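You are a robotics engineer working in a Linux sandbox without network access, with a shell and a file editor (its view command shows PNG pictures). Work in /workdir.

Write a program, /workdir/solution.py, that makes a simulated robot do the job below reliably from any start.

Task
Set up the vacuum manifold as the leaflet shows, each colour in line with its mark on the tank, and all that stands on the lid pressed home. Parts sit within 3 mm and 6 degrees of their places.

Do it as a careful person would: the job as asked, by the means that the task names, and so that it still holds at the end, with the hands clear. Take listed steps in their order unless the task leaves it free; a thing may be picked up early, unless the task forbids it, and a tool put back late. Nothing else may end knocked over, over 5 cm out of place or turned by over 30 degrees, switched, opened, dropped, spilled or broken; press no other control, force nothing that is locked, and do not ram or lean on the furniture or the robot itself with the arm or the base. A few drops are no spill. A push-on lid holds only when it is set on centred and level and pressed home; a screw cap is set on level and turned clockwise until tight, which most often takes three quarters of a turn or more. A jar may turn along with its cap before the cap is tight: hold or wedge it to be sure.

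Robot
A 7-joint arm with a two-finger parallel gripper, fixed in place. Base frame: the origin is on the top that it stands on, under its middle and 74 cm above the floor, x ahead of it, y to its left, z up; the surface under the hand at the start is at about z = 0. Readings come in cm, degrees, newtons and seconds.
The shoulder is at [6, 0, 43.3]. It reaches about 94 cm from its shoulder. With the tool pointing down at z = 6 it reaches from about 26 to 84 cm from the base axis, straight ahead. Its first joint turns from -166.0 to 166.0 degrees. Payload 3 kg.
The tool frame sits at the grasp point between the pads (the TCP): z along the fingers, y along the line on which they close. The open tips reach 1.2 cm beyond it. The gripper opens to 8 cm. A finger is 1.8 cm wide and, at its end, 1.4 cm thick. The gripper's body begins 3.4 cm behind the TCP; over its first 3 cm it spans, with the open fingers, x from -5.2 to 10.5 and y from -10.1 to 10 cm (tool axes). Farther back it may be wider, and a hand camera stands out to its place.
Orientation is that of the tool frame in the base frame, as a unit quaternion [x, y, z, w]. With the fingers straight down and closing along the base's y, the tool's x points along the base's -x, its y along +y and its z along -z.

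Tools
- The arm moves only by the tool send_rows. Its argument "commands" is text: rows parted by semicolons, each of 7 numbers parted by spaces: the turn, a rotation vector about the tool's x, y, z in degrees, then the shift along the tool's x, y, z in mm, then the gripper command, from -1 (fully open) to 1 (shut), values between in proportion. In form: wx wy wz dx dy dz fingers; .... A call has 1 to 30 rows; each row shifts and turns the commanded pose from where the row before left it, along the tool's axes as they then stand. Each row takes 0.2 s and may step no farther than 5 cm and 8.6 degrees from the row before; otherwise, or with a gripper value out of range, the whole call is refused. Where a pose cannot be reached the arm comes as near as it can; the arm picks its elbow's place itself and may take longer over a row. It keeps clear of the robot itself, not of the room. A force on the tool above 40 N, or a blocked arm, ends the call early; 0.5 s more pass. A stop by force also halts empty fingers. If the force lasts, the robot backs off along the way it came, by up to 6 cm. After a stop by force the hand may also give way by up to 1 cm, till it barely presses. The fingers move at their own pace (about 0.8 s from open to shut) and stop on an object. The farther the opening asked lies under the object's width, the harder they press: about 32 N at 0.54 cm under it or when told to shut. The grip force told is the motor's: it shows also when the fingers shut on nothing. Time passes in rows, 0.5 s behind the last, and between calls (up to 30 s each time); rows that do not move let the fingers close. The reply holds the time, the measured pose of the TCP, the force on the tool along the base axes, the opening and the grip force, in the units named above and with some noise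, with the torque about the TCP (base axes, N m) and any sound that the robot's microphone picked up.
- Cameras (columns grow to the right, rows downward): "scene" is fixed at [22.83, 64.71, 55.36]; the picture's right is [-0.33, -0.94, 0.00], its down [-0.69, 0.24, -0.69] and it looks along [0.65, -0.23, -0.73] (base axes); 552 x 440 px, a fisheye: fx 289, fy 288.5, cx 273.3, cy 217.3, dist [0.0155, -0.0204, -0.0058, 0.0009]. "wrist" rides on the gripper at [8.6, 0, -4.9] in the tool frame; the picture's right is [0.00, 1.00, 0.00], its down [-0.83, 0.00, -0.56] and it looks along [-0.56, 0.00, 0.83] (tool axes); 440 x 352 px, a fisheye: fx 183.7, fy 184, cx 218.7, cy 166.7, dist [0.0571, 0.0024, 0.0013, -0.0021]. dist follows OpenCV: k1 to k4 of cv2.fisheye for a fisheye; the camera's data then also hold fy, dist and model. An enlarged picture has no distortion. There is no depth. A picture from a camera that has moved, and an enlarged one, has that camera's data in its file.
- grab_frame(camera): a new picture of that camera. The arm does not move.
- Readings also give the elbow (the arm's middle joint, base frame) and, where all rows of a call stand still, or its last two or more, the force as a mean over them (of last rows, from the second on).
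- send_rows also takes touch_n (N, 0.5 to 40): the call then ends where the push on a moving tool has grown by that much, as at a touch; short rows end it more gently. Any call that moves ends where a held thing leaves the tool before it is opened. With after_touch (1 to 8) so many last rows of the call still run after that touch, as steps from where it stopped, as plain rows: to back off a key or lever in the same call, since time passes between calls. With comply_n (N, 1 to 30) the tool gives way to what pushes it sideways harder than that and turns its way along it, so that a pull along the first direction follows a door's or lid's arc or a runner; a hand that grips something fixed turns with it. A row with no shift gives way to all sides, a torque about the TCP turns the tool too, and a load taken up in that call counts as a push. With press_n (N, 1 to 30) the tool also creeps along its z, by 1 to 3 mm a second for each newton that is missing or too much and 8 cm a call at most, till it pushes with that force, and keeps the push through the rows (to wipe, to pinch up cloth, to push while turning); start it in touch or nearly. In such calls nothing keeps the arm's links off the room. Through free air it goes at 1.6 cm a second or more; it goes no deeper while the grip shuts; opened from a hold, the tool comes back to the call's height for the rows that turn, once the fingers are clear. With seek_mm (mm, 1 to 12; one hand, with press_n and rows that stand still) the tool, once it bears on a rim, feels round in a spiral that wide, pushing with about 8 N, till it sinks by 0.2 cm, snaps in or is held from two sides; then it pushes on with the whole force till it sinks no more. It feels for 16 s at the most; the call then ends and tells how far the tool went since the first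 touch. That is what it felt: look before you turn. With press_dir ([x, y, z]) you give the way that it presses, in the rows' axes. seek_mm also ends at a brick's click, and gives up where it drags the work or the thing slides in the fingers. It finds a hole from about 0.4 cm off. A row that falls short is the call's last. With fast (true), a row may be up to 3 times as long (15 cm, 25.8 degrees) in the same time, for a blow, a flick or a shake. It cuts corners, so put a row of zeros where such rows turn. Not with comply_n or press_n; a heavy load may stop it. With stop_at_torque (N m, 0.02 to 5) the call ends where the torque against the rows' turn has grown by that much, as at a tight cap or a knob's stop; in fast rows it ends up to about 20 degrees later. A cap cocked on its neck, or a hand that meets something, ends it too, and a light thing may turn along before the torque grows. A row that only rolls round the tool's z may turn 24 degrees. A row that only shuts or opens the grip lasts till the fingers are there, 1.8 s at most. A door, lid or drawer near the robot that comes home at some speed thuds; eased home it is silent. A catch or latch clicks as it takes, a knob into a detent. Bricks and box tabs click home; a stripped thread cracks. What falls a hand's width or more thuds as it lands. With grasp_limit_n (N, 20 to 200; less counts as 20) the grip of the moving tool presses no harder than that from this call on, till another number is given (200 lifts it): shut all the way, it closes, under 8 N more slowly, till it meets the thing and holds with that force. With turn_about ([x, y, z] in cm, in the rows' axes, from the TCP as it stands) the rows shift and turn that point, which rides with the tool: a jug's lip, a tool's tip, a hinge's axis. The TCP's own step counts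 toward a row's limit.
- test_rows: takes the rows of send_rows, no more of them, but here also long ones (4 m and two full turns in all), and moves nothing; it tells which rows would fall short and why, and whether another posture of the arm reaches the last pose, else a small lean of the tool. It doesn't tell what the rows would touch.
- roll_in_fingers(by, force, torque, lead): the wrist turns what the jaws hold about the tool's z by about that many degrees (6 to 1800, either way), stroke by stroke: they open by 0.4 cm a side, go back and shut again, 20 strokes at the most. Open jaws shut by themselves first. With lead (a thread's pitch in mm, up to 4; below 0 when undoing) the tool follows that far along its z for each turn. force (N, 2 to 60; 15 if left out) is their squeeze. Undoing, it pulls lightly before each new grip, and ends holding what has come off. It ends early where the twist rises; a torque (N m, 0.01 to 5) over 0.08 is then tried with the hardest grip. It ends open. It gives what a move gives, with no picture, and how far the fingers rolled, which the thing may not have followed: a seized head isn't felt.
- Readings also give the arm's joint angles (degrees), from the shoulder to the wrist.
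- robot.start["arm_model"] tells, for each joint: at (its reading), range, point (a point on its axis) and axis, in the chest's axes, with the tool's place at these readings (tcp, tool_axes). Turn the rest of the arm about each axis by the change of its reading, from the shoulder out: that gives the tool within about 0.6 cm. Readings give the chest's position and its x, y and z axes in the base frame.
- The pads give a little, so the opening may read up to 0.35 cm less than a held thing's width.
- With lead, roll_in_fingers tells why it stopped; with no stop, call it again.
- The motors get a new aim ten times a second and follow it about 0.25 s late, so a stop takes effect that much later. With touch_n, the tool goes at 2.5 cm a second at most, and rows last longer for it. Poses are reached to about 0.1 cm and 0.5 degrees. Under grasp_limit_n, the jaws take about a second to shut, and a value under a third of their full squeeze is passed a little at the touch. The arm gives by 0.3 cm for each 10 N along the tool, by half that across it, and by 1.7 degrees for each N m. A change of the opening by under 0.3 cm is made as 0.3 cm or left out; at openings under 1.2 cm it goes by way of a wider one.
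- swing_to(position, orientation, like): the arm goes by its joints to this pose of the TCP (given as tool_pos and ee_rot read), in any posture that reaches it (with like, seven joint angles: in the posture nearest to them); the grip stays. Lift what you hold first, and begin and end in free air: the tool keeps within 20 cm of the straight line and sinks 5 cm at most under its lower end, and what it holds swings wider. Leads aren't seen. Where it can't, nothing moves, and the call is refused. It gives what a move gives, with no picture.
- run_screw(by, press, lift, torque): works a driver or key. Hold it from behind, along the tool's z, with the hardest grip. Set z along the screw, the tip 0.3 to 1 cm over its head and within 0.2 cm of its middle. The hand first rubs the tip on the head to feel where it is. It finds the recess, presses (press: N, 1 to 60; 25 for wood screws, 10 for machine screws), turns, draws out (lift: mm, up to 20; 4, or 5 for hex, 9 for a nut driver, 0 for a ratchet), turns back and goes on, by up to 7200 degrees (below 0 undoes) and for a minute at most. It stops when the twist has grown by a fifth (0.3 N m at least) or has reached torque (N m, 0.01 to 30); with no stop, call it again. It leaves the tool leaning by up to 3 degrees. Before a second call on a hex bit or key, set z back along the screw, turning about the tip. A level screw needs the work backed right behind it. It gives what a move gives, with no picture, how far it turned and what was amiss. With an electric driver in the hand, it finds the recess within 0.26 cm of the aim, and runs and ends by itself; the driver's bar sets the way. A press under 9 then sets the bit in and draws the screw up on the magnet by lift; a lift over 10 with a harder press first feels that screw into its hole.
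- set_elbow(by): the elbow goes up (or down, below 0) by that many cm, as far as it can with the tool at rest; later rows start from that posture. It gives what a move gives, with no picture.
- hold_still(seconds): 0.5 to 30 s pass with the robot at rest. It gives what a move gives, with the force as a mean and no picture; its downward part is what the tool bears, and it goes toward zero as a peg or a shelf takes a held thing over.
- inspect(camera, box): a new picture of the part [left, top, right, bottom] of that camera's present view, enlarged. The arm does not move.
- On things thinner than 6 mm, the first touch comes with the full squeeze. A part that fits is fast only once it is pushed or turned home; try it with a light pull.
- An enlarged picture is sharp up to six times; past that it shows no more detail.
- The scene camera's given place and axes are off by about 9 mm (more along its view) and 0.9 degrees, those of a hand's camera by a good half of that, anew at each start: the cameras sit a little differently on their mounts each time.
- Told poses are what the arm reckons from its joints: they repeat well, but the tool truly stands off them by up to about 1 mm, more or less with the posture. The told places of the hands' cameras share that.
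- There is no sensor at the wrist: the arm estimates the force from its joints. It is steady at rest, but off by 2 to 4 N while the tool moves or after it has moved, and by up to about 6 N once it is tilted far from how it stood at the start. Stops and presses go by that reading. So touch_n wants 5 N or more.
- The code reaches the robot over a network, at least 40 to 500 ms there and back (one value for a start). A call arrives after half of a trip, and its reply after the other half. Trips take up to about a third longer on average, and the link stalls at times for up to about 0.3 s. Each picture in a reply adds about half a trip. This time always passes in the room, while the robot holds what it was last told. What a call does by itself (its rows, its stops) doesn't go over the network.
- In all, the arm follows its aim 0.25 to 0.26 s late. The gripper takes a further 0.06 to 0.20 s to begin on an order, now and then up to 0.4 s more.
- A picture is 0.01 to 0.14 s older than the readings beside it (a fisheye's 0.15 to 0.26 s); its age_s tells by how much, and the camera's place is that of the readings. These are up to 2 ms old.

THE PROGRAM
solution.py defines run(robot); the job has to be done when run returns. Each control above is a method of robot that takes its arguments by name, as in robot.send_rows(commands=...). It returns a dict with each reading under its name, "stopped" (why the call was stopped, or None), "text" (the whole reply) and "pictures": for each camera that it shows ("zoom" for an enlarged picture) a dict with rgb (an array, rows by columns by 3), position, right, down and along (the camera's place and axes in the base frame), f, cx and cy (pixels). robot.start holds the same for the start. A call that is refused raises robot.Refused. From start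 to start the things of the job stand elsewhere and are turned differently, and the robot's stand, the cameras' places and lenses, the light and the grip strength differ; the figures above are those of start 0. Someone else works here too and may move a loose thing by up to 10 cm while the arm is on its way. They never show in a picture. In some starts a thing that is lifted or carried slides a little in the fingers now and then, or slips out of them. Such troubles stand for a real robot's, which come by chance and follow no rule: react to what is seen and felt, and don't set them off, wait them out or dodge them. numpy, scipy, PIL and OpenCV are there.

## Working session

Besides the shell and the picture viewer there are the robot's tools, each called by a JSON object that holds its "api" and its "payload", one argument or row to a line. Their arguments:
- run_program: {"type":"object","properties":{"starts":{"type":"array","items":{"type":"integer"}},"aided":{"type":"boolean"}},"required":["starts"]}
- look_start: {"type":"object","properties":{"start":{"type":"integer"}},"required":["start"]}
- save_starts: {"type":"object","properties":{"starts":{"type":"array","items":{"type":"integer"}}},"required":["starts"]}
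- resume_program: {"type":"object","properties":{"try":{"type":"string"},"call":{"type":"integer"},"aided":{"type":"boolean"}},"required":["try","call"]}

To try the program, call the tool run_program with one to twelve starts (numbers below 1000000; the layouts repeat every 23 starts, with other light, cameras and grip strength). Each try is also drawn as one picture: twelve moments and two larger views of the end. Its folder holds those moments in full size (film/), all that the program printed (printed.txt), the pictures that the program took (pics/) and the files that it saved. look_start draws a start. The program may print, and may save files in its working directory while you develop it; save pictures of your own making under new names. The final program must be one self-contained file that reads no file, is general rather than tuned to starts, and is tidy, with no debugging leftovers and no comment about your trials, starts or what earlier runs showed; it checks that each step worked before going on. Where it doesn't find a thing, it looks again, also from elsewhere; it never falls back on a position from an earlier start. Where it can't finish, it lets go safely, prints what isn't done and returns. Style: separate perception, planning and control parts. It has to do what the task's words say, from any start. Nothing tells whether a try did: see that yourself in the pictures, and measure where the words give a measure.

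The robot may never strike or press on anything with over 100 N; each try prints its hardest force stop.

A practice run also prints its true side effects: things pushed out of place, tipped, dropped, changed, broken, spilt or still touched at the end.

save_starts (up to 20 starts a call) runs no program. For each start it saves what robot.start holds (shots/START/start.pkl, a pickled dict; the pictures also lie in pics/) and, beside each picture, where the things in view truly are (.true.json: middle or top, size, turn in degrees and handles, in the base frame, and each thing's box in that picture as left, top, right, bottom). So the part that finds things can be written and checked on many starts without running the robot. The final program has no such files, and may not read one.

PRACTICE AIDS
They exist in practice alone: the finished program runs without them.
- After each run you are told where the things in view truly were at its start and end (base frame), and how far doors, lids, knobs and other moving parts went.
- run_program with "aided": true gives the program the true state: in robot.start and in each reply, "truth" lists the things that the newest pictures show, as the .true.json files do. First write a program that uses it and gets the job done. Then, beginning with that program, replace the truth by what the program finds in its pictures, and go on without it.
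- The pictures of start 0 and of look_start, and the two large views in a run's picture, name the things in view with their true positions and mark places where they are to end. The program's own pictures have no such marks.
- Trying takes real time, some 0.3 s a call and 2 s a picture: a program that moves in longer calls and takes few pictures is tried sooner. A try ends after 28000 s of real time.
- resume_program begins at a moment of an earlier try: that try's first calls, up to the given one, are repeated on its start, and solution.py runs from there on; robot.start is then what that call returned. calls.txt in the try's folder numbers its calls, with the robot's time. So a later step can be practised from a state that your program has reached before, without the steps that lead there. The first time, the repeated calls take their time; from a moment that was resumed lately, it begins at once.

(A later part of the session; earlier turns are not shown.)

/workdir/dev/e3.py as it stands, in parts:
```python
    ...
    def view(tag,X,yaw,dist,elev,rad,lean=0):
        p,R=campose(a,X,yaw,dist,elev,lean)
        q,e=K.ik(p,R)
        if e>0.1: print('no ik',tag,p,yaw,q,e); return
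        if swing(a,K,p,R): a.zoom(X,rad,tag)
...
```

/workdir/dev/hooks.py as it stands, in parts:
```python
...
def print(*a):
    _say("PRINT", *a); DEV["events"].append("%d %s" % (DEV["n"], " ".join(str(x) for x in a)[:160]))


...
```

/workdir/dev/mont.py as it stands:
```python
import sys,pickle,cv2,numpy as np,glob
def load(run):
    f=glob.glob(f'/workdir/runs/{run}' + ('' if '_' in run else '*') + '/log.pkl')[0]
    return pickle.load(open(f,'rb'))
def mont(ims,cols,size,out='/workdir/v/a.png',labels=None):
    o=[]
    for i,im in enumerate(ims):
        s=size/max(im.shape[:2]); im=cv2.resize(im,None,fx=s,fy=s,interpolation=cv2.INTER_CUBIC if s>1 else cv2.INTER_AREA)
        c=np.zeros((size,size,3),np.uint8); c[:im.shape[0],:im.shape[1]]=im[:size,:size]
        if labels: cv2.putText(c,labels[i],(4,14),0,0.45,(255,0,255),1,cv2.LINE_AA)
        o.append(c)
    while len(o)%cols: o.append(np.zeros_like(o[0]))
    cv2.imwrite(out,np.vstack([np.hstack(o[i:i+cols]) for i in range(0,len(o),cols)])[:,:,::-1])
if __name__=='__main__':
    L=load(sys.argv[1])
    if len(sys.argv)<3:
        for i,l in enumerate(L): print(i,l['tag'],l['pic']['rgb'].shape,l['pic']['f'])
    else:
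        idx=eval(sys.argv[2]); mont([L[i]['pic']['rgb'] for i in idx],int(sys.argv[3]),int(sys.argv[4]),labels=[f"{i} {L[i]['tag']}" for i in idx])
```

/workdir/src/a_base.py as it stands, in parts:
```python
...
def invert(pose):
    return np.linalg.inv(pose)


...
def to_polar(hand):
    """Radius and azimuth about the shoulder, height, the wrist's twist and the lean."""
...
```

```bash
cd /workdir; sed -n 230,440p src/f_job.py; cat dev/hooks.py dev/x_drop.py dev/show.sh
```

```text
    return steps


class Job:
    """Takes each thing, puts it in its place and checks that it sits as it should."""

    def __init__(self, robot):
        self.arm, self.bench = Arm(robot), Bench()
        self.eye, self.planner = Eye(robot, self.arm, self.bench), Planner(self.bench)
        self.pilot = Pilot(self.arm, self.planner)
        self.lookout = Lookout(self.pilot, self.eye, self.bench)
        self.way_back = []
        self.snaps_due = 0
        self.missed = False

    def take(self, thing, target):
        """Grips a thing so that it can be brought to the target, and lifts it."""
        arm, kind = self.arm, thing.kind
        if kind is CARRIER and not self.planner.holds(thing, target, True):
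            self.haul(thing)
        grasp, planned = self.planner.grasp(thing, target), thing.pose
        high = sum(pose[2, 3] > grasp.way_in[-1][2, 3] + 5.5 for pose in grasp.way_in)
        arm.set_fingers(kind.width + OPENING_TO_TAKE)
        self.pilot.go_to(*grasp.way_in[:high])
        picture = self.eye.zoom_at(planned[:3, 3] + [0, 0, 2], 6)
        if self.lookout.locate(thing.landmark(), [picture], 0.6) > 1.0:
            raise Trouble(f"the {thing.name} has been moved")
        moved = thing.pose @ invert(planned)
        if not arm.follow([moved @ pose for pose in grasp.way_in[high - 1:]], 0.5, touch=8):
            raise Trouble(f"the hand touched something on its way to the {thing.name}")
        if not arm.grip(kind.width):
            arm.open_to(kind.width + OPENING_TO_TAKE)
            raise Trouble(f"the fingers did not get hold of the {thing.name}")
        thing.put(thing.pose, arm)
        thing.seat[1, 3] = 0.0
        self.way_back = [moved @ pose for pose in grasp.way_out[::-1]] + [arm.pose]
        arm.follow(self.way_back[-2::-1], stride=3.0, ease_in=True)

    def haul(self, carrier):
        """Draws a carrier that stands too far off nearer, by its near end."""
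        arm, (start, end) = self.arm, self.planner.haul(carrier)
        arm.set_fingers(8.0)
        self.pilot.go_to(at_height(start, HIGHWAY), raised(start, 6))
        if self.lookout.locate(carrier, [self.eye.zoom(carrier.corners())], 0.6) > 0.6:
            raise Trouble("the carrier has been moved")
        try:
            if not arm.follow([start], 0.5, touch=8) or not arm.grip(CARRIER_WIDTH):
                raise Trouble("the fingers did not get hold of the carrier's end")
            arm.follow([raised(start, 0.2), raised(end, 0.2), end], 0.5, touch=12)
            carrier.put(at_height(arm.pose @ invert(start) @ carrier.pose, 0))
        finally:
            arm.open_to(8.0)

    def bring(self, thing, holder, seat):
        """Brings the held thing over its seat; tells where the hand is once it is home."""
        def hand(rise):
            return raised(holder.pose @ seat, rise) @ invert(thing.seat)

        landmark, before, into_tank = holder.landmark(), holder.pose, holder is self.bench.tank
        if into_tank:
            views, region = self.lookout.beside_tank(hand(0)), holder.corners()
        else:
            views = [at_height(hand(0), HIGHWAY)]
            region = Block(raised(holder.pose @ seat, thing.kind.entry), [7, 7, 1]).corners()
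        self.pilot.go_to(views[0])
        pictures = [self.eye.zoom(region)]
        self.lookout.locate(landmark, pictures, 0.8)
        self.lookout.locate_held(thing)
        views = [holder.pose @ invert(before) @ view for view in views]
        self.arm.follow(views if into_tank else views + [hand(thing.kind.entry + 1.2)], rest=3)
        pictures.append(self.eye.zoom(region))
        self.lookout.locate(landmark, pictures, 0.25)
        if into_tank:
            self.arm.follow([at_height(hand(0), 21), hand(thing.kind.entry + 1.8)], rest=3)
        self.lookout.locate_held(thing, self.missed)
        return hand(0)

    def lower(self, kind, home):
        """Lowers the held thing into its seat, feeling for it if need be; True if it went in."""
        def short():
            return self.arm.pose[2, 3] - home[2, 3]

        def sink():
            self.arm.follow([at_height(self.arm.aim, home[2, 3] - 0.05 * kind.push)],
                            stride=0.2 if kind.entry < 2 else 0.5, touch=kind.push)

        self.arm.follow([raised(home, kind.entry + 0.4)], stride=1.0, rest=1)
        self.arm.aim = raised(home, kind.entry + 0.4)
        sink()
        if kind.slack < short() < kind.entry - 0.2:
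            self.arm.press(kind.push + 3, 5)
        if short() > kind.slack:
            self.arm.press(kind.push + 3, seek_mm=4)
            if kind.slack < short() < kind.entry - 1:
                sink()
        return short() < 0.5

    def let_go(self, kind):
        self.arm.open_to(kind.width + OPENING_TO_LEAVE)
        self.arm.follow([raised(self.arm.aim, 7)], ease_in=True, rest=2)

    def put(self, thing, holder, seat):
        """Sets the held thing into a seat and lets go. A round push fit is pressed home."""
        seat = invert(holder.pose) @ self.planner.place(thing, holder.pose @ seat)
        home = self.bring(thing, holder, seat)
        if not self.lower(thing.kind, home):
            self.arm.follow([at_height(self.arm.aim, home[2, 3] + thing.kind.entry + 1.5)], 1.0)
            self.missed = True
            raise Trouble(f"the {thing.name} did not go in")
        if thing.kind.snaps and thing.kind not in POINTERS:
            self.arm.press_home(self.snaps_due)
        thing.holder, thing.seat = holder, seat
        self.let_go(thing.kind)

    def hover(self, thing, height, opening, turn=0.0):
        """Brings the upright hand over a part on the lid; tells its pose at that height."""
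        in_thing = self.planner.upright(thing, height, opening, turn)
        self.arm.set_fingers(opening)
        self.pilot.go_to(at_height(thing.pose @ in_thing, HIGHWAY))
        self.lookout.locate(self.bench.lid, [self.eye.zoom_at(thing.pose[:3, 3], 7)], 0.8)
        hand = thing.pose @ in_thing
        self.arm.follow([at_height(hand, HIGHWAY), raised(hand, 2.5)], rest=1)
        return hand

    def press_on(self, thing):
        """Presses a part home with the tips of the shut fingers."""
        hand = self.hover(thing, thing.kind.height + FINGER_TIP, 0.0)
        if not self.arm.follow([raised(hand, -0.5)], stride=0.3, touch=7):
            self.arm.press_home(self.snaps_due)
        self.arm.follow([raised(self.arm.aim, 5)], ease_in=True)

    def twist(self, thing, angle):
        """Turns a seated part about its axis, stroke by stroke."""
        arm, kind, strokes = self.arm, thing.kind, int(np.ceil(abs(angle) / 36))
        opening = kind.width + OPENING_TO_LEAVE
        hand = self.hover(thing, kind.grip, opening, angle / strokes)
        for _ in range(strokes):
            if not arm.follow([hand], stride=0.5, touch=8):
                raise Trouble(f"the hand touched something on its way to the {thing.name}")
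            try:
                if not arm.grip(kind.width):
                    raise Trouble(f"the fingers did not get hold of the {thing.name}")
                arm.follow([arm.aim @ shift(yaw=-angle / strokes)], rest=2)
            finally:
                arm.open_to(opening)
        thing.seat = thing.seat @ shift(yaw=angle)
        arm.follow([raised(arm.aim, 5)], ease_in=True)

    def settle(self, thing, seat):
        """Sees to it that a seated part points the right way and is fast."""
        for _ in range(4 * (thing.kind in POINTERS)):
            self.lookout.read_turn(thing)
            angle = wrapped(yaw_of(seat) - yaw_of(thing.seat))
            if abs(angle) < 3:
                break
            self.twist(thing, angle)
        if self.arm.snaps < self.snaps_due:
            self.press_on(thing)
        if self.arm.snaps < self.snaps_due:
            raise Trouble(f"the {thing.name} has not snapped home")

    def carry_out(self, thing, holder, seat):
        """Does one step of the leaflet, and goes on from where it stands after each trouble."""
        self.snaps_due = self.arm.snaps + thing.kind.snaps
        self.missed, seated, lost = False, False, None
        for _ in range(6):
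            try:
                if lost:
                    self.lookout.find_again(lost)
                    lost = None
                if not seated:
                    if thing.holder is not self.arm:
                        self.take(thing, holder.pose @ seat)
                    self.put(thing, holder, seat)
                    seated = self.lookout.is_seated(thing) or thing.kind is not LID
                if seated:
                    return self.settle(thing, seat)
            except Dropped:
                raise
            except Trouble as trouble:
                print(f"Trying again: {trouble}.")
                lost = trouble.thing if isinstance(trouble, Lost) else lost
        raise Stuck(f"the {thing.name} could not be put in its place")

    def withdraw(self):
        """Takes back to its first place whatever the hand still holds, and clears the work."""
        for thing in self.bench.held():
            self.pilot.go_to(self.way_back[0])
            self.arm.follow(self.way_back, stride=0.5, touch=8)
            thing.put(thing.pose)
            self.arm.open_to(thing.kind.width + OPENING_TO_LEAVE)
        self.pilot.go_to(at_height(self.arm.aim, 34))

    def run(self):
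        self.lookout.survey()
        for step in leaflet_steps(self.bench):
            self.carry_out(*step)
        self.withdraw()


def run(robot):
    try:
        Job(robot).run()
    except (Stuck, Trouble) as problem:
        print("Not done:", problem)


# ---------------------------------------------------------------- DEV HOOKS
import pickle, time, traceback, builtins, sys
np.set_printoptions(precision=2, suppress=True, linewidth=220)
DEV = dict(log=[], n=0, truth=None, job=None, t0=time.process_time(), w0=time.time(), txt=[], F=None, events=[])


def _say(*a):
    DEV["txt"].append("[%d %.0f] " % (DEV["n"], DEV.get("t", 0)) + " ".join(str(x) for x in a))


def print(*a):
    _say("PRINT", *a); DEV["events"].append("%d %s" % (DEV["n"], " ".join(str(x) for x in a)[:160]))


def event(*a):
    _say("EVENT", *a); DEV["events"].append("%d %s" % (DEV["n"], " ".join(str(x) for x in a)[:160]))


class Spy:
    def __init__(s, robot):
        s.r = robot; s.start = robot.start; s.Refused = robot.Refused

    def __getattr__(s, name):
        f = getattr(s.r, name)

        def call(**kw):
            r = f(**kw); DEV["n"] += 1; DEV["t"] = r.get("time_s", DEV.get("t", 0)); DEV["F"] = r.get("wrist_force", DEV["F"])
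            if r.get("truth"): DEV["truth"] = r["truth"]
            extra = [l for l in r["text"].split("\n") if l and l.split(":")[0] not in (
                "time_s", "tool_pos", "ee_rot", "wrist_force", "torque", "opening", "finger_force", "joint angles", "elbow",
                "chest position", "chest axes", "stops so far")]
            if name == "send_rows":
                extra = [l.split("; the commanded")[0][:200] for l in extra if not (l.startswith("ran") or "mean" in l or l.startswith("joints allow"))]
                extra = [l.replace("the force on the tool changed by as much as was asked", "TOUCH") for l in extra]
                if extra or "press_n" in kw: _say("      ~", kw.get("press_n", ""), extra, r["tool_pos"], "F", r["wrist_force"], "op", r["opening"])
                for l in extra:
                    if "limit" in l or "pop" in l or "thud" in l or "left" in l or "reach" in l or "blocked" in l: event(l[:70], r["joint angles"])
            elif name == "swing_to": _say("SWING", DEV.get("J"), r["joint angles"], np.array(r["tool_pos"]) - kw["position"], r["stopped"])
            if "joint angles" in r: DEV["J"] = r["joint angles"]
            if name != "send_rows" and "heard" in r["text"]: event(name, [l for l in extra if "heard" in l])
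            return r
        return call


def wrap(cls, name):
    old = getattr(cls, name)
    def deco(f):
        setattr(cls, name, lambda self, *a, **k: f(old, self, *a, **k))
    return deco


def keep(tag, pictures, eye, outline, pose0, pose, blocks, sup, name="", **more):
    p = pictures[-1]
    pack = lambda bl: [(b.pose, b.half, b.rounding, b.clear) for b in bl]
    DEV["log"].append(dict(tag="%d %s" % (DEV["n"], tag), pic=p.data, mount=eye.mount, outline=outline.rows, tubes=outline.tubes, pose0=pose0, pose=pose,
                           blocks=pack(blocks + p.riders), nriders=len(p.riders), hand=eye.arm.pose, sup=sup, truth=DEV["truth"], name=name, **more))


@wrap(Eye, "fit")
def _(old, self, pictures, outline, pose, blocks, spread, reach, pivot=None):
    new, f = old(self, pictures, outline, pose, blocks, spread, reach, pivot)
    if "dist" not in pictures[-1].data:
        who = sys._getframe(2); th = who.f_locals.get("thing"); tag = "%s %s" % (who.f_code.co_name, th.name if th else "")
        _say("   fit", tag, "sup %.2f n %d" % (f.support, f.count), f.values)
        keep(tag, pictures, self, outline, pose, new, blocks, f.support, th.name if th else "", spread=spread, reach=reach, pivot=pivot)
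    return new, f


@wrap(Eye, "sweep")
def _(old, self, picture, outline, poses, blocks, reach):
    new = old(self, picture, outline, poses, blocks, reach)
    who = sys._getframe(2); th = who.f_locals.get("thing")
    if who.f_code.co_name == "locate_held":
        _say("   sweep", th.name, step_between(th.pose, new)[[2, 5]])
        keep("sweep " + th.name, [picture], self, outline, th.pose, new, blocks, 0, th.name)
    return new


@wrap(Eye, "calibrate")
def _(old, self, pictures, tank):
    ok = old(self, pictures, tank)
    _say("calibrate", ok, step_between(np.eye(4), self.mount), tank.pose[:3, 3], yaw_of(tank.pose))
    if not ok: event("calibration failed")
    return ok


@wrap(Planner, "grasp")
def _(old, self, thing, *a, **k):
    g = old(self, thing, *a, **k)
    _say("GRASP", thing.name, to_polar(thing.pose @ g.hand), "ways", len(g.way_in), len(g.way_out))
    return g


CENTRES = dict(carrier=(0, 0, 3.2), vial=(0, 0, 2.9), lid=(0, 0, 1.9), gauge=(0, 0, 1.85), stopper=(0, 0, 1.25), tap=(0, -.3, 1.9), cartridge=(0, 0, 3.3))


def true_of(thing, far=3):
    T = DEV["truth"]
    if not T: return None
    T = T["things"] if isinstance(T, dict) else T
    me = apply(thing.pose, CENTRES[thing.kind.name])
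    c = [t for t in T if thing.name in t["name"] and np.linalg.norm(me - t["centre"]) < far]
    return min(c, key=lambda t: np.linalg.norm(me - t["centre"])) if c else None


def report(thing, tag):
    t = true_of(thing)
    if t:
        d = (np.array(t["centre"]) - apply(thing.pose, CENTRES[thing.kind.name])) @ DEV["job"].arm.pose[:3, :3]
        dy = wrapped(t["yaw"] - yaw_of(thing.pose))
        bad = np.abs(d).max() > 0.25 or abs(t["tilt"] - tilt_of(thing.pose)) > 2 or (thing.kind.keyed and abs(dy) > 2.5)
        (event if bad else _say)("   TRUE", tag, thing.name, d, "yaw %.1f tilt %s/%.1f" % (dy, t["tilt"], tilt_of(thing.pose)))


@wrap(Lookout, "locate_held")
def _(old, self, thing, *a):
    seat = thing.seat.copy()
    r = old(self, thing, *a)
    new = thing.seat; thing.seat = seat; report(thing, "held"); thing.seat = new
    if not np.allclose(new, seat):
        report(thing, "held-after"); d = step_between(seat, new)
        if np.abs(d[:3]).max() > .2 or thing.kind not in (LID, CARRIER): event("slid", thing.name, d)
    return r


@wrap(Lookout, "stands_right")
def _(old, self, thing, *a):
    r = old(self, thing, *a); report(thing, "seated")
    if not r: event("not right", thing.name, DEV["txt"][-2 if DEV["truth"] else -1].split("sup")[-1])
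    return r


@wrap(Lookout, "read_turn")
def _(old, self, thing):
    old(self, thing); _say("TURN", thing.name, "%.1f" % yaw_of(thing.seat)); report(thing, "turn")


@wrap(Job, "lower")
def _(old, self, kind, home):
    _say("   lower", kind.name, "home", home[:3, 3]); n = DEV["n"]
    r = old(self, kind, home)
    _say("   LOWERED", kind.name, r, (self.arm.pose - home)[:3, 3], DEV["F"])
    if DEV["n"] - n > 2: event("sought", kind.name, r, (self.arm.pose - home)[:3, 3])
    return r


for _n in ("twist",):
    @wrap(Job, _n)
    def _(old, self, thing, *a, _n=_n):
        event(_n, thing.name, *["%.1f" % x for x in a]); return old(self, thing, *a)


@wrap(Job, "press_on")
def _(old, self, thing):
    n = self.arm.snaps; old(self, thing)
    (_say if self.arm.snaps > n and thing.kind in POINTERS else event)("press_on", thing.name, self.arm.snaps - n)


@wrap(Job, "__init__")
def _(old, self, robot):
    old(self, robot); DEV["job"] = self


_run = run


def run(robot):
    try:
        _run(Spy(robot))
    except Exception:
        _say(traceback.format_exc()); DEV["events"].append(traceback.format_exc()[-600:])
    for t in DEV["job"].bench.things:
        if t.holder is None and t.pose is not None: _say("END", t.name, t.pose[:3, 3], "%.1f" % yaw_of(t.pose))
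    pickle.dump(DEV["log"], open("log.pkl", "wb"))
    _say("cpu %.0f wall %.0f snaps %d" % (time.process_time() - DEV["t0"], time.time() - DEV["w0"], DEV["job"].arm.snaps))
    open("log.txt", "w").write("\n".join(DEV["txt"]) + "\n"); open("events.txt", "w").write("\n".join(DEV["events"]) + "\n")
    builtins.print("snaps", DEV["job"].arm.snaps, "events", len(DEV["events"]))


_rng = np.random.default_rng(int(time.time() * 1000) % 100000)
DROPS = []
def _things():
    T = DEV["truth"]; return T["things"] if isinstance(T, dict) else T

def emulate(job, thing, holder, seat):
    arm, eye = job.arm, job.eye
    origin = thing.pose
    follow = arm.follow
    def stop_lift(poses, *a, **k):
        if k.get("stride") == 3.0: return True
        return follow(poses, *a, **k)
    arm.follow = stop_lift
    job.take(thing, holder.pose @ seat)
    del arm.follow
    top = at_height(job.planner.place(thing, holder.pose @ seat) @ invert(thing.seat), HIGHWAY)
    lift = job.way_back[-2::-1]; on = sum(route(lift[-1], top), [])
    if _rng.random() < 0.5:
        k = _rng.integers(2, len(lift) - 2); first, second = lift[:k], lift[k:]; stride = 3.0
    else:
        k = _rng.integers(0, max(1, len(on) - 2)); first, second = lift + on[:k], on[k:k + 4]; stride = 4.5
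    arm.follow(first, stride=3.0, ease_in=True)
    at = arm.pose
    arm.set_fingers(thing.kind.width + 0.6)
    arm.follow(second[:4], stride=stride, rest=8)
    thing.put(None)
    rec = dict(name=thing.name, origin=origin, at=at, after=arm.pose, pics=[], mount=eye.mount, true=None,
               bench=[(t.name, t.pose) for t in job.bench.things])
    pack = lambda p: dict(data=p.data, hand=arm.pose, opening=arm.opening, truth=DEV["truth"])
    r, az = to_polar(at)[:2]
    job.pilot.go_to(from_polar(np.clip(r, 46, 66), az, 40, 0, -20))
    rec["pics"].append(pack(eye.wide()))
    known = [apply(t.pose, CENTRES[t.kind.name]) for t in job.bench.things if t.kind and t.pose is not None]
    known += [d["true"]["centre"] for d in DROPS if d["true"]]
    for dx, dy in ((0, 0), (-13, -13), (13, -13), (-13, 13), (13, 13)):
        rec["pics"].append(pack(eye.zoom_at(np.r_[at[:2, 3] + [dx, dy], 0], 11)))
        for t in _things():
            if thing.name in t["name"] and all(np.linalg.norm(np.array(t["centre"]) - k) > 0.6 for k in known): rec["true"] = t
    if rec["true"]:
        c = np.array(rec["true"]["centre"])
        try:
            for turn, back in ((0, 0), (60, 9)):
                job.pilot.go_to(overhead(c, to_polar(shift(*c))[1] + turn, back))
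                rec["pics"].append(pack(eye.zoom_at(c, 5)))
                for t in _things():
                    if t["name"] == rec["true"]["name"] and np.linalg.norm(c - t["centre"]) < 3: rec["last"] = t
        except Trouble as e: event(e)
        event("DROP", thing.name, "from", (at - origin)[:3, 3], "went", c - np.r_[at[:2, 3], 0], "tilt", rec["true"]["tilt"], "rolled %.1f" % np.linalg.norm(c - rec.get("last", rec["true"])["centre"]))
    else: event("DROP", thing.name, "from", (at - origin)[:3, 3], "not seen")
    DROPS.append(rec); pickle.dump(DROPS, open("drops.pkl", "wb"))

def _drop_run(self):
    self.lookout.survey()
    steps = leaflet_steps(self.bench)
    def drop(i):
        try: emulate(self, *steps[i])
        except (Trouble, Stuck) as e:
            event("failed", steps[i].thing.name, e); self.arm.__dict__.pop("follow", None)
            if steps[i].thing.holder is self.arm: self.arm.open_to(5); steps[i].thing.put(None)
    big = _rng.random()
    if big < 0.15: drop(0)
    else: self.carry_out(*steps[0])
    if big >= 0.15:
        for i in _rng.choice([1, 2, 3, 4], 2, replace=False): drop(i)
    if big < 0.3: drop(5); steps = [Step(s.thing, self.bench.tank, shift(z=10)) for s in steps]
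    else: self.carry_out(*steps[5])
    for i in (6, _rng.choice([7, 8]), *_rng.choice([9, 10, 11, 12], 2, replace=False)): drop(i)
    for i in _rng.choice([13, 14, 15, 16], 2, replace=False):
        steps[i] = Step(steps[i].thing, self.bench.tank, shift(3, 0, 13)); drop(i)
    self.withdraw()
Job.run = _drop_run
#!/bin/bash
f=/workdir/runs/$1/log.txt; [ -f $f ] || f=/workdir/runs/$1/printed.txt
awk -v a=$2 -v b=$3 '{n=$1; gsub(/\[/,"",n); if ($0 ~ /^\[/) cur=n+0; if (cur>=a && cur<=b) print}' $f | sed "s/'stops so far: [0-9]*, the hardest at [0-9]* N',* *//; s/; the commanded pose.*'\]/]/" | grep -v "send_rows \[\]" | cut -c1-${4:-175}
```

```bash
cd /workdir; cat dev/view.py; cat > dev/l_drop.py <<'EOF'
import pickle,glob,numpy as np
np.set_printoptions(precision=1,suppress=True,linewidth=200)
for f in sorted(glob.glob('/workdir/runs/016_start*/drops.pkl'),key=lambda s:int(s.split('start')[1].split('/')[0])):
    D=pickle.load(open(f,'rb'))
    for i,d in enumerate(D):
        t=d.get('last',d['true'])
        if t: print(f.split('/')[-2][4:],i,d['name'],'c',np.array(t['centre']),'from origin %.1f'%np.linalg.norm((np.array(t['centre'])-d['origin'][:3,3])[:2]),'from drop %.1f'%np.linalg.norm((np.array(t['centre'])-d['at'][:3,3])[:2]),'h %.0f'%(d['at'][2,3]),'tilt',t['tilt'],'yaw',t['yaw'],len(d['pics']))
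        else: print(f.split('/')[-2][4:],i,d['name'],'none')
print(t)
EOF
python3 dev/l_drop.py
```

```text
import sys,pickle,glob; sys.path.insert(0,'/workdir/dev')
exec(''.join(open(f'/workdir/src/{n}.py').read() for n in ('a_base','b_models','c_percept','d_plan')))
from mont import mont,load
np.set_printoptions(precision=2,suppress=True,linewidth=200)
def unpack(l):
    p=Picture(l['pic']); o=Outline(); o.rows=l['outline']; o.tubes=l['tubes']; bl=[Block(*b) for b in l['blocks']]
    e=Eye.__new__(Eye); e.mount=l['mount']; return p,o,bl,e
def draw(p,o,bl,e,pose,pose0=None,scale=2,gain=1.0):
    im=cv2.resize(np.clip(p.data['rgb']*gain,0,255).astype(np.uint8),None,fx=scale,fy=scale,interpolation=cv2.INTER_CUBIC)
    ic=invert(e.camera(p))@pose; ed=find_edges(p,o,[b.placed(invert(pose if pose0 is None else pose0)) for b in bl],ic,3.0)
    if len(ed.points):
        u=p.project(apply(ic,ed.points)); miss=((u-ed.pixels)*ed.normals).sum(1)
        for q,m,f in zip(u,miss,ed.strength>1):
            c=(0,255,255) if f and abs(m)<0.9+p.data['f']/700 else (255,0,255)
            cv2.circle(im,(int(((q[0]+.5)*scale-.5)*16),int(((q[1]+.5)*scale-.5)*16)),24,c,-1,cv2.LINE_AA,4)
    return im
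if __name__=='__main__':
    L=load(sys.argv[1])
    if len(sys.argv)<3:
        for i,l in enumerate(L): print(i,l['tag'],'%.2f'%l['sup'],end=' | ')
    else:
        idx=eval(sys.argv[2]) if sys.argv[2][0] in '[r' else [i for i,l in enumerate(L) if sys.argv[2][1:] in l['tag']]
        ims=[draw(*unpack(L[i]),L[i]['pose'],L[i]['pose0']) for i in idx]
        mont(ims,int(sys.argv[3]),int(sys.argv[4]),labels=['%d %s %.2f'%(i,L[i]['tag'],L[i]['sup']) for i in idx])
start0 0 carrier c [ 82.9 -25.5   3.2] from origin 0.2 from drop 0.2 h 9 tilt 0 yaw -178.0 7
start0 1 lid c [ 43.  -33.5   1.9] from origin 24.9 from drop 5.0 h 27 tilt 180 yaw 178.0 8
start0 2 gauge none
start0 3 stopper none
start0 4 red tap c [57.6 -2.3  1.1] from origin 16.7 from drop 10.2 h 27 tilt 95 yaw -159.0 8
start0 5 green tap c [78.6  0.   2.9] from origin 0.3 from drop 0.4 h 8 tilt 0 yaw 158.0 8
start0 6 yellow cartridge c [39.  -4.2  2.6] from origin 1.9 from drop 1.9 h 12 tilt 90 yaw -159.0 8
start0 7 blue cartridge c [48.  -1.1  1.5] from origin 5.2 from drop 5.3 h 27 tilt 101 yaw 92.0 8
start2 0 blue vial c [73.2 -0.8  3.3] from origin 0.1 from drop 0.1 h 22 tilt 0 yaw -171.0 8
start2 1 red vial c [69.5  0.5  2.6] from origin 2.4 from drop 2.5 h 27 tilt 90 yaw 142.0 8
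start2 2 gauge none
start2 3 stopper c [41.6  3.   2.5] from origin 1.2 from drop 1.1 h 15 tilt 90 yaw -139.0 8
start2 4 red tap c [58.2 -3.3  0.7] from origin 16.2 from drop 7.1 h 27 tilt 90 yaw 116.0 8
start2 5 blue tap c [67.3  4.1  2.9] from origin 0.3 from drop 0.2 h 20 tilt 0 yaw -171.0 8
start2 6 red cartridge c [30.2  0.6  2.6] from origin 3.8 from drop 2.7 h 12 tilt 89 yaw 147.0 7
start2 7 blue cartridge c [48.9  7.8  0.9] from origin 13.6 from drop 17.0 h 27 tilt 88 yaw -143.0 8
start6 0 blue vial c [75.7 -6.2  3.3] from origin 0.1 from drop 0.1 h 27 tilt 0 yaw -174.0 8
start6 1 red vial c [70.8 -6.7  3.3] from origin 0.1 from drop 0.1 h 20 tilt 0 yaw -175.0 8
start6 2 gauge c [45.1  4.7  1.9] from origin 17.6 from drop 2.3 h 27 tilt 0 yaw -158.0 8
start6 3 stopper c [37.3  4.6  3.1] from origin 1.4 from drop 0.1 h 19 tilt 0 yaw -171.0 8
start6 4 green tap c [ 69.   47.7 -72.9] from origin 49.1 from drop 48.0 h 27 tilt 95 yaw 62.0 8
start6 5 yellow tap c [ 58.3 -12.3   1. ] from origin 12.6 from drop 6.5 h 27 tilt 105 yaw -71.0 8
start6 6 yellow cartridge c [ 25.7 -29.4 -73.1] from origin 30.7 from drop 31.7 h 27 tilt 88 yaw 145.0 8
start6 7 red cartridge c [43.7 -5.8  0.9] from origin 16.6 from drop 4.7 h 27 tilt 88 yaw 13.0 8
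start11 0 green vial c [57.9  1.9  2.9] from origin 7.5 from drop 1.1 h 27 tilt 0 yaw -142.0 8
start11 1 red vial c [66.4  9.   2.9] from origin 1.8 from drop 1.8 h 27 tilt 72 yaw 164.0 8
start11 2 gauge none
start11 3 stopper c [53.5  7.4  0.7] from origin 8.7 from drop 8.6 h 21 tilt 90 yaw 90.0 8
start11 4 yellow tap c [62.6 14.1  2.9] from origin 0.2 from drop 0.3 h 12 tilt 0 yaw 165.0 8
start11 5 blue cartridge c [44.3  3.   2.6] from origin 1.0 from drop 1.2 h 10 tilt 90 yaw 166.0 8
start11 6 red cartridge c [29.6 15.9  2.6] from origin 8.0 from drop 9.7 h 27 tilt 90 yaw 5.0 7
start15 0 blue vial c [13.3 63.9  1.1] from origin 12.9 from drop 7.6 h 27 tilt 83 yaw -106.0 8
start15 1 red vial c [ 3.5 63.9  3.3] from origin 0.1 from drop 0.1 h 19 tilt 0 yaw -82.0 8
start15 2 gauge none
start15 3 stopper none
start15 4 green tap c [ 0.8 61.9  2.5] from origin 10.9 from drop 5.4 h 27 tilt 90 yaw -96.0 8
start15 5 blue tap c [ 6.9 54.3  0.7] from origin 11.0 from drop 4.9 h 27 tilt 90 yaw -158.0 8
start15 6 red cartridge c [ 6.9 32.1  4.3] from origin 0.1 from drop 0.1 h 12 tilt 0 yaw -75.0 8
start15 7 yellow cartridge c [ 8.4 41.6  2. ] from origin 4.1 from drop 4.2 h 16 tilt 111 yaw -123.0 8
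start16 0 red vial c [ 61.6 -39.6   4.7] from origin 4.0 from drop 1.2 h 27 tilt 0 yaw 122.0 8
start16 1 yellow vial c [ 69.1 -50.    4.7] from origin 0.9 from drop 0.9 h 27 tilt 0 yaw 121.0 8
start16 2 gauge c [46.9 -9.1  1.9] from origin 10.1 from drop 0.2 h 27 tilt 0 yaw 125.0 8
start16 3 stopper c [ 51.  -36.4   0.7] from origin 21.9 from drop 12.7 h 27 tilt 90 yaw -171.0 8
start16 4 green tap c [ 49.1 -35.5   1.4] from origin 28.2 from drop 9.4 h 27 tilt 77 yaw 121.0 8
start16 5 red tap c [ 72.3 -43.2   2.9] from origin 0.4 from drop 0.4 h 16 tilt 0 yaw 121.0 8
start16 6 red cartridge c [37.1 -7.5  2.6] from origin 4.6 from drop 3.2 h 20 tilt 89 yaw 60.0 8
start16 7 green cartridge c [ 44.4 -26.2   0.8] from origin 18.7 from drop 2.7 h 27 tilt 89 yaw -43.0 8
start18 0 red vial c [ 56.1 -32.9   2.6] from origin 2.7 from drop 3.3 h 27 tilt 90 yaw 158.0 8
start18 1 green vial c [ 54.3 -31.    3.4] from origin 0.4 from drop 0.5 h 19 tilt 12 yaw 148.0 8
start18 2 gauge none
start18 3 stopper none
start18 4 red tap c [ 48.6 -36.7   0.7] from origin 17.8 from drop 8.3 h 27 tilt 90 yaw -131.0 8
start18 5 yellow tap c [ 64.  -21.1   0.7] from origin 8.0 from drop 8.0 h 10 tilt 90 yaw 148.0 8
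start18 6 green cartridge c [ 44.  -30.4   0.9] from origin 17.5 from drop 2.9 h 27 tilt 89 yaw -79.0 8
start18 7 yellow cartridge c [ 46.  -26.7   0.8] from origin 9.8 from drop 5.3 h 27 tilt 89 yaw 103.0 8
start22 0 yellow vial c [ 45.1 -37.3   7.2] from origin 32.8 from drop 0.5 h 27 tilt 0 yaw 6.0 8
start22 1 blue vial c [ 71.  -46.9   3.3] from origin 0.1 from drop 0.1 h 21 tilt 0 yaw 164.0 8
{'name': 'blue vial', 'centre': [71.0, -46.9, 3.3], 'size': [1.6, 1.6, 5.8], 'yaw': 164.0, 'tilt': 0, 'foot_top_z': [0.4, 6.2]}
```

```bash
cd /workdir; cat dev/mont.py; cat > dev/v_drop.py <<'EOF'
import sys,pickle,numpy as np; sys.path.insert(0,'/workdir/dev')
from mont import mont
# usage: "start:i:pic ..." cols size
ims=[];lab=[]
for w in sys.argv[1].split():
    s,i,k=w.split(':'); d=pickle.load(open(f'/workdir/runs/016_start{s}/drops.pkl','rb'))[int(i)]
    ims.append(d['pics'][int(k)]['data']['rgb']); lab.append(f'{w} {d["name"]}')
mont(ims,int(sys.argv[2]),int(sys.argv[3]),labels=lab)
EOF
python3 dev/v_drop.py "0:4:6 0:6:6 0:7:6 2:1:6 2:3:6 2:4:6 2:7:6 6:2:6 6:5:6 11:0:6 11:3:6 15:0:6 15:4:6 16:0:6 16:3:6 18:5:6" 4 400
```

```text
import sys,pickle,cv2,numpy as np,glob
def load(run):
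    f=glob.glob(f'/workdir/runs/{run}' + ('' if '_' in run else '*') + '/log.pkl')[0]
    return pickle.load(open(f,'rb'))
def mont(ims,cols,size,out='/workdir/v/a.png',labels=None):
    o=[]
    for i,im in enumerate(ims):
        s=size/max(im.shape[:2]); im=cv2.resize(im,None,fx=s,fy=s,interpolation=cv2.INTER_CUBIC if s>1 else cv2.INTER_AREA)
        c=np.zeros((size,size,3),np.uint8); c[:im.shape[0],:im.shape[1]]=im[:size,:size]
        if labels: cv2.putText(c,labels[i],(4,14),0,0.45,(255,0,255),1,cv2.LINE_AA)
        o.append(c)
    while len(o)%cols: o.append(np.zeros_like(o[0]))
    cv2.imwrite(out,np.vstack([np.hstack(o[i:i+cols]) for i in range(0,len(o),cols)])[:,:,::-1])
if __name__=='__main__':
    L=load(sys.argv[1])
    if len(sys.argv)<3:
        for i,l in enumerate(L): print(i,l['tag'],l['pic']['rgb'].shape,l['pic']['f'])
    else:
        idx=eval(sys.argv[2]); mont([L[i]['pic']['rgb'] for i in idx],int(sys.argv[3]),int(sys.argv[4]),labels=[f"{i} {L[i]['tag']}" for i in idx])
```

View /workdir/v/a.png

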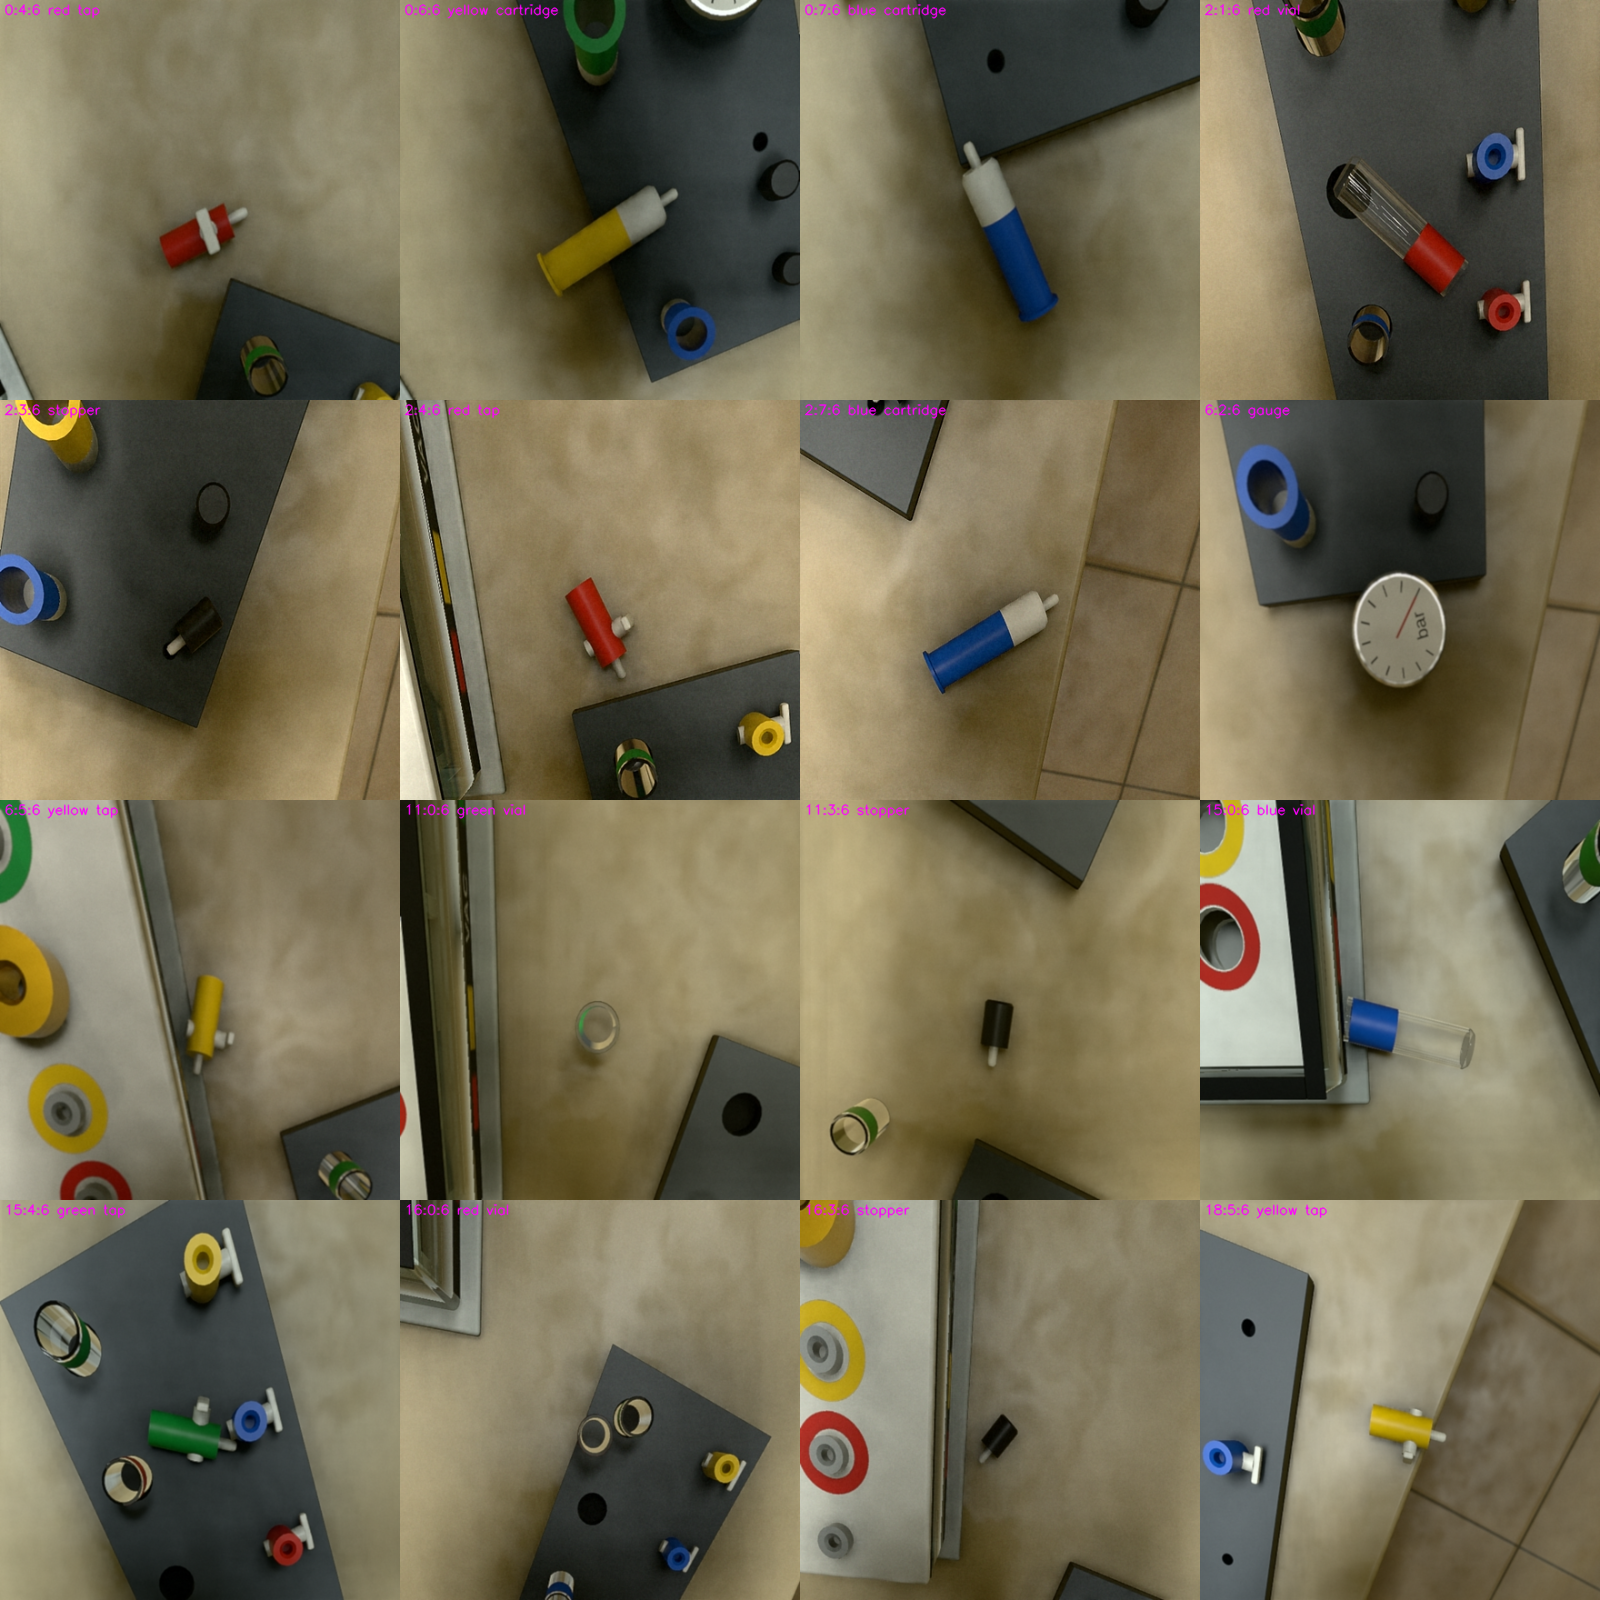

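```bash
cd /workdir; grep -n "" runs/016_start22/log.txt | sed -n '/GRASP lid/,$p' | cut -c1-200 | head -50; cat dev/v3.py
```

```text
38:[79 129] GRASP lid [  22.28  -66.81    3.38 -204.93    8.  ] ways 17 23
39:[81 134] SWING [-59.9, 29.1, 26.1, 106.2, -16.6, 48.4, -49.8] [-35.5, 26.5, -0.6, 106.5, 0.7, 47.0, -60.8] [ 0.04 -0.03 -0.01] None
40:[84 142]    fit locate lid sup 0.70 n 187 [ 0.02 -0.03 -0.05 -0.    0.   -0.01]
41:[90 158]    fit locate tank sup 0.57 n 51 [-0.02 -0.05  0.01  0.    0.   -0.16]
42:[91 158]    sweep lid [-0.07 -0.  ]
43:[91 158]    fit locate_held lid sup 0.58 n 109 [-0.02 -0.01  0.01  0.05  0.53  0.28]
44:[91 158]    TRUE held lid [ 0.02 -0.02 -0.08] yaw -0.4 tilt 0/0.3
45:[91 158]    TRUE held-after lid [ 0.02 -0.01 -0.08] yaw -0.1 tilt 0/0.3
46:[93 170]    fit locate tank sup 0.73 n 128 [0.01 0.01 0.   0.   0.   0.13]
47:[95 173]    sweep lid [-0.14 -0.  ]
48:[95 173]    fit locate_held lid sup 0.53 n 103 [0.01 0.01 0.01 0.01 0.01 0.04]
49:[95 173]    TRUE held lid [-0.02  0.08 -0.05] yaw -0.2 tilt 1/0.4
50:[95 173]    TRUE held-after lid [-0.03  0.07 -0.06] yaw -0.1 tilt 1/0.4
51:[95 173]    lower lid home [ 40.59 -35.44  11.38]
52:[97 185]       ~  ['stopped in row 2: TOUCH'] [40.75, -35.59, 12.95] F [-0.5, -0.3, -2.0] op 2.47
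53:[98 203]       ~ 10 ['the tool went since the first touch: [-0.29, -0.05, -0.03]'] [40.38, -35.49, 12.89] F [0.9, 0.9, 3.8] op 2.47
54:[98 203]    LOWERED lid False [-0.21 -0.05  1.51] [0.9, 0.9, 3.8]
55:[98 203] EVENT sought lid False [-0.21 -0.05  1.51]
56:[99 204] PRINT Trying again: the lid did not go in.
57:[102 208]    fit locate tank sup 0.00 n 0 [0. 0. 0. 0. 0. 0.]
58:[102 208] PRINT Trying again: the tank is not where it was.
59:[103 209] SWING [-47.1, 8.3, 19.9, 133.8, -2.8, 46.8, -172.8] [-27.4, 7.9, 0.3, 133.8, 0.9, 46.8, -175.6] [ 0.02  0.01 -0.05] None
60:[107 220]    fit candidates tank sup 0.27 n 44 [ 0.14 -0.31  0.09 -0.    0.    0.69]
61:[108 220]    fit candidates tank sup 0.31 n 47 [ 0.09  0.13  0.   -0.    0.    0.18]
62:[109 220]    fit candidates tank sup 0.16 n 32 [-0.11 -0.04  0.32 -0.   -0.   -0.31]
63:[110 220]    fit candidates tank sup 0.21 n 35 [-0.25  0.01  0.19 -0.   -0.   -0.43]
64:[111 220]    fit candidates tank sup 0.30 n 55 [-0.08 -0.33  0.26  0.    0.    0.07]
65:[114 225]    fit candidates tank sup 0.24 n 28 [ 0.12  0.    0.06 -0.    0.   -0.13]
66:[115 225]    fit candidates tank sup 0.25 n 35 [ 0.38  0.04 -0.25  0.    0.    0.55]
67:[116 225]    fit candidates tank sup 0.22 n 36 [ 0.45  0.27  0.04 -0.    0.   -0.23]
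68:[117 225]    fit candidates tank sup 0.12 n 36 [-0.29  0.25 -0.04  0.   -0.    0.15]
69:[120 231]    fit candidates tank sup 0.00 n 0 [-0.16 -0.1  -0.   -0.   -0.    3.18]
70:[121 234] SWING [-46.7, 10.1, -25.3, 108.7, 3.6, 82.2, -3.2] [-68.0, 9.2, -2.6, 108.8, 0.2, 82.0, -0.5] [ 0.03  0.03 -0.02] None
71:[124 240]    fit candidates tank sup 0.22 n 46 [ 0.07 -0.31 -0.15  0.   -0.    0.75]
72:[125 240]    fit candidates tank sup 0.40 n 75 [-0.1   0.31  0.07 -0.   -0.   -0.23]
73:[126 240]    fit candidates tank sup 0.21 n 39 [-0.05 -0.35  0.08  0.    0.   -0.07]
74:[127 240]    fit candidates tank sup 0.14 n 24 [ 0.11  0.16 -0.14 -0.   -0.   -0.06]
75:[128 240]    fit candidates tank sup 0.15 n 31 [-0.14  0.22  0.04 -0.   -0.   -0.91]
76:[129 244] SWING [-20.9, 10.9, 37.5, 109.2, -6.0, 82.2, 4.7] [13.4, 8.7, 1.1, 109.3, -0.6, 81.8, 0.5] [0.01 0.01 0.04] None
77:[130 250]       ~  ['stopped in row 30: the force on the tool passed its limit at 40 N (the readings are from after the stop)'] [10.85, -51.77, 39.95] F [0.4, 0.3, -3.1] op 2.47
78:[130 250] EVENT stopped in row 30: the force on the tool passed its limit at 40 N (the [-42.0, 12.3, -45.5, 109.2, 7.4, 82.2, -6.2]
79:[130 250] PRINT Trying again: the arm was stopped: stopped in row 30: the force on the tool passed its limit at 40 N (the readings are from after the stop); the commanded pose is now the measured o
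80:[131 252] SWING [-42.0, 12.3, -45.5, 109.2, 7.4, 82.2, -6.2] [-56.3, 10.8, -30.0, 109.4, 4.1, 81.7, -3.2] [-0.06  0.05 -0.66] the force on the tool passed its limit at 40 N (the readings are from a
81:[132 256] PRINT Trying again: the arm fell short of its aim.
82:[135 257]    fit candidates tank sup 0.29 n 45 [ 0.05 -0.17  0.18 -0.    0.    0.45]
83:[136 257]    fit candidates tank sup 0.31 n 58 [-0.07 -0.34  0.26  0.    0.   -1.86]
84:[137 257]    fit candidates tank sup 0.29 n 61 [-0.27  0.09  0.09  0.   -0.   -0.38]
85:[138 257]    fit candidates tank sup 0.22 n 35 [-0.16 -0.13  0.1  -0.    0.   -0.47]
86:[139 257]    fit candidates tank sup 0.20 n 35 [-0.05 -0.1   0.24 -0.   -0.    0.07]
87:[142 262]    fit candidates tank sup 0.24 n 32 [-0.38  0.02 -0.01  0.   -0.    0.75]
import sys; A=sys.argv[1:]; sys.argv=sys.argv[:1]
exec(open('/workdir/dev/view.py').read().split("if __name__")[0])
ims=[];lab=[]
for spec in A[0].split():
    run,calls=spec.split(':'); L=load(run)
    for c in calls.split(','):
      for i,l in enumerate(L):
        if l['tag'].startswith(c.replace('_',' ')+' ') or l['tag']==c.replace('_',' '):
            ims.append(draw(*unpack(l),l['pose'],l['pose0'],gain=float(A[3]) if len(A)>3 else 1)); lab.append('%s %d %s %.2f'%(run[4:],i,l['tag'],l['sup']))
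mont(ims,int(A[1]),int(A[2]),labels=lab)
```

```bash
cd /workdir; python3 dev/v3.py "016_start22:90,93,102" 3 400; sed -n 88,103p runs/016_start22/calls.txt | cut -c1-250; python3 - <<'EOF'
import sys; sys.argv=sys.argv[:1]
exec(open('/workdir/dev/view.py').read().split("if __name__")[0])
L=load('016_start22')
for l in L:
    if l['tag'].split()[0] in ('90','93','102'): print(l['tag'], to_polar(l['hand']), (invert(l['pose'])@l['hand'])[:3,3], l['nriders'])
EOF
```

```text
88 154.0 s send_rows
89 158.0 s send_rows
90 158.1 s inspect
91 158.3 s inspect
92 170.5 s send_rows
93 170.6 s inspect
94 173.2 s send_rows
95 173.3 s inspect
96 184.3 s send_rows
97 185.4 s send_rows
98 202.6 s send_rows
99 203.5 s send_rows
100 205.1 s send_rows
101 207.7 s send_rows
102 207.8 s inspect
103 209.3 s swing_to
90 locate tank [  48.54  -26.95   26.89 -174.34    8.1 ] [  0.01 -15.99  26.88] 13
93 locate tank [  48.52  -26.98   20.99 -173.91    7.58] [ -0.02 -15.98  20.99] 13
102 locate tank [  48.46  -27.     26.74 -174.75    8.35] [  0.03 -15.95  26.74] 13
```

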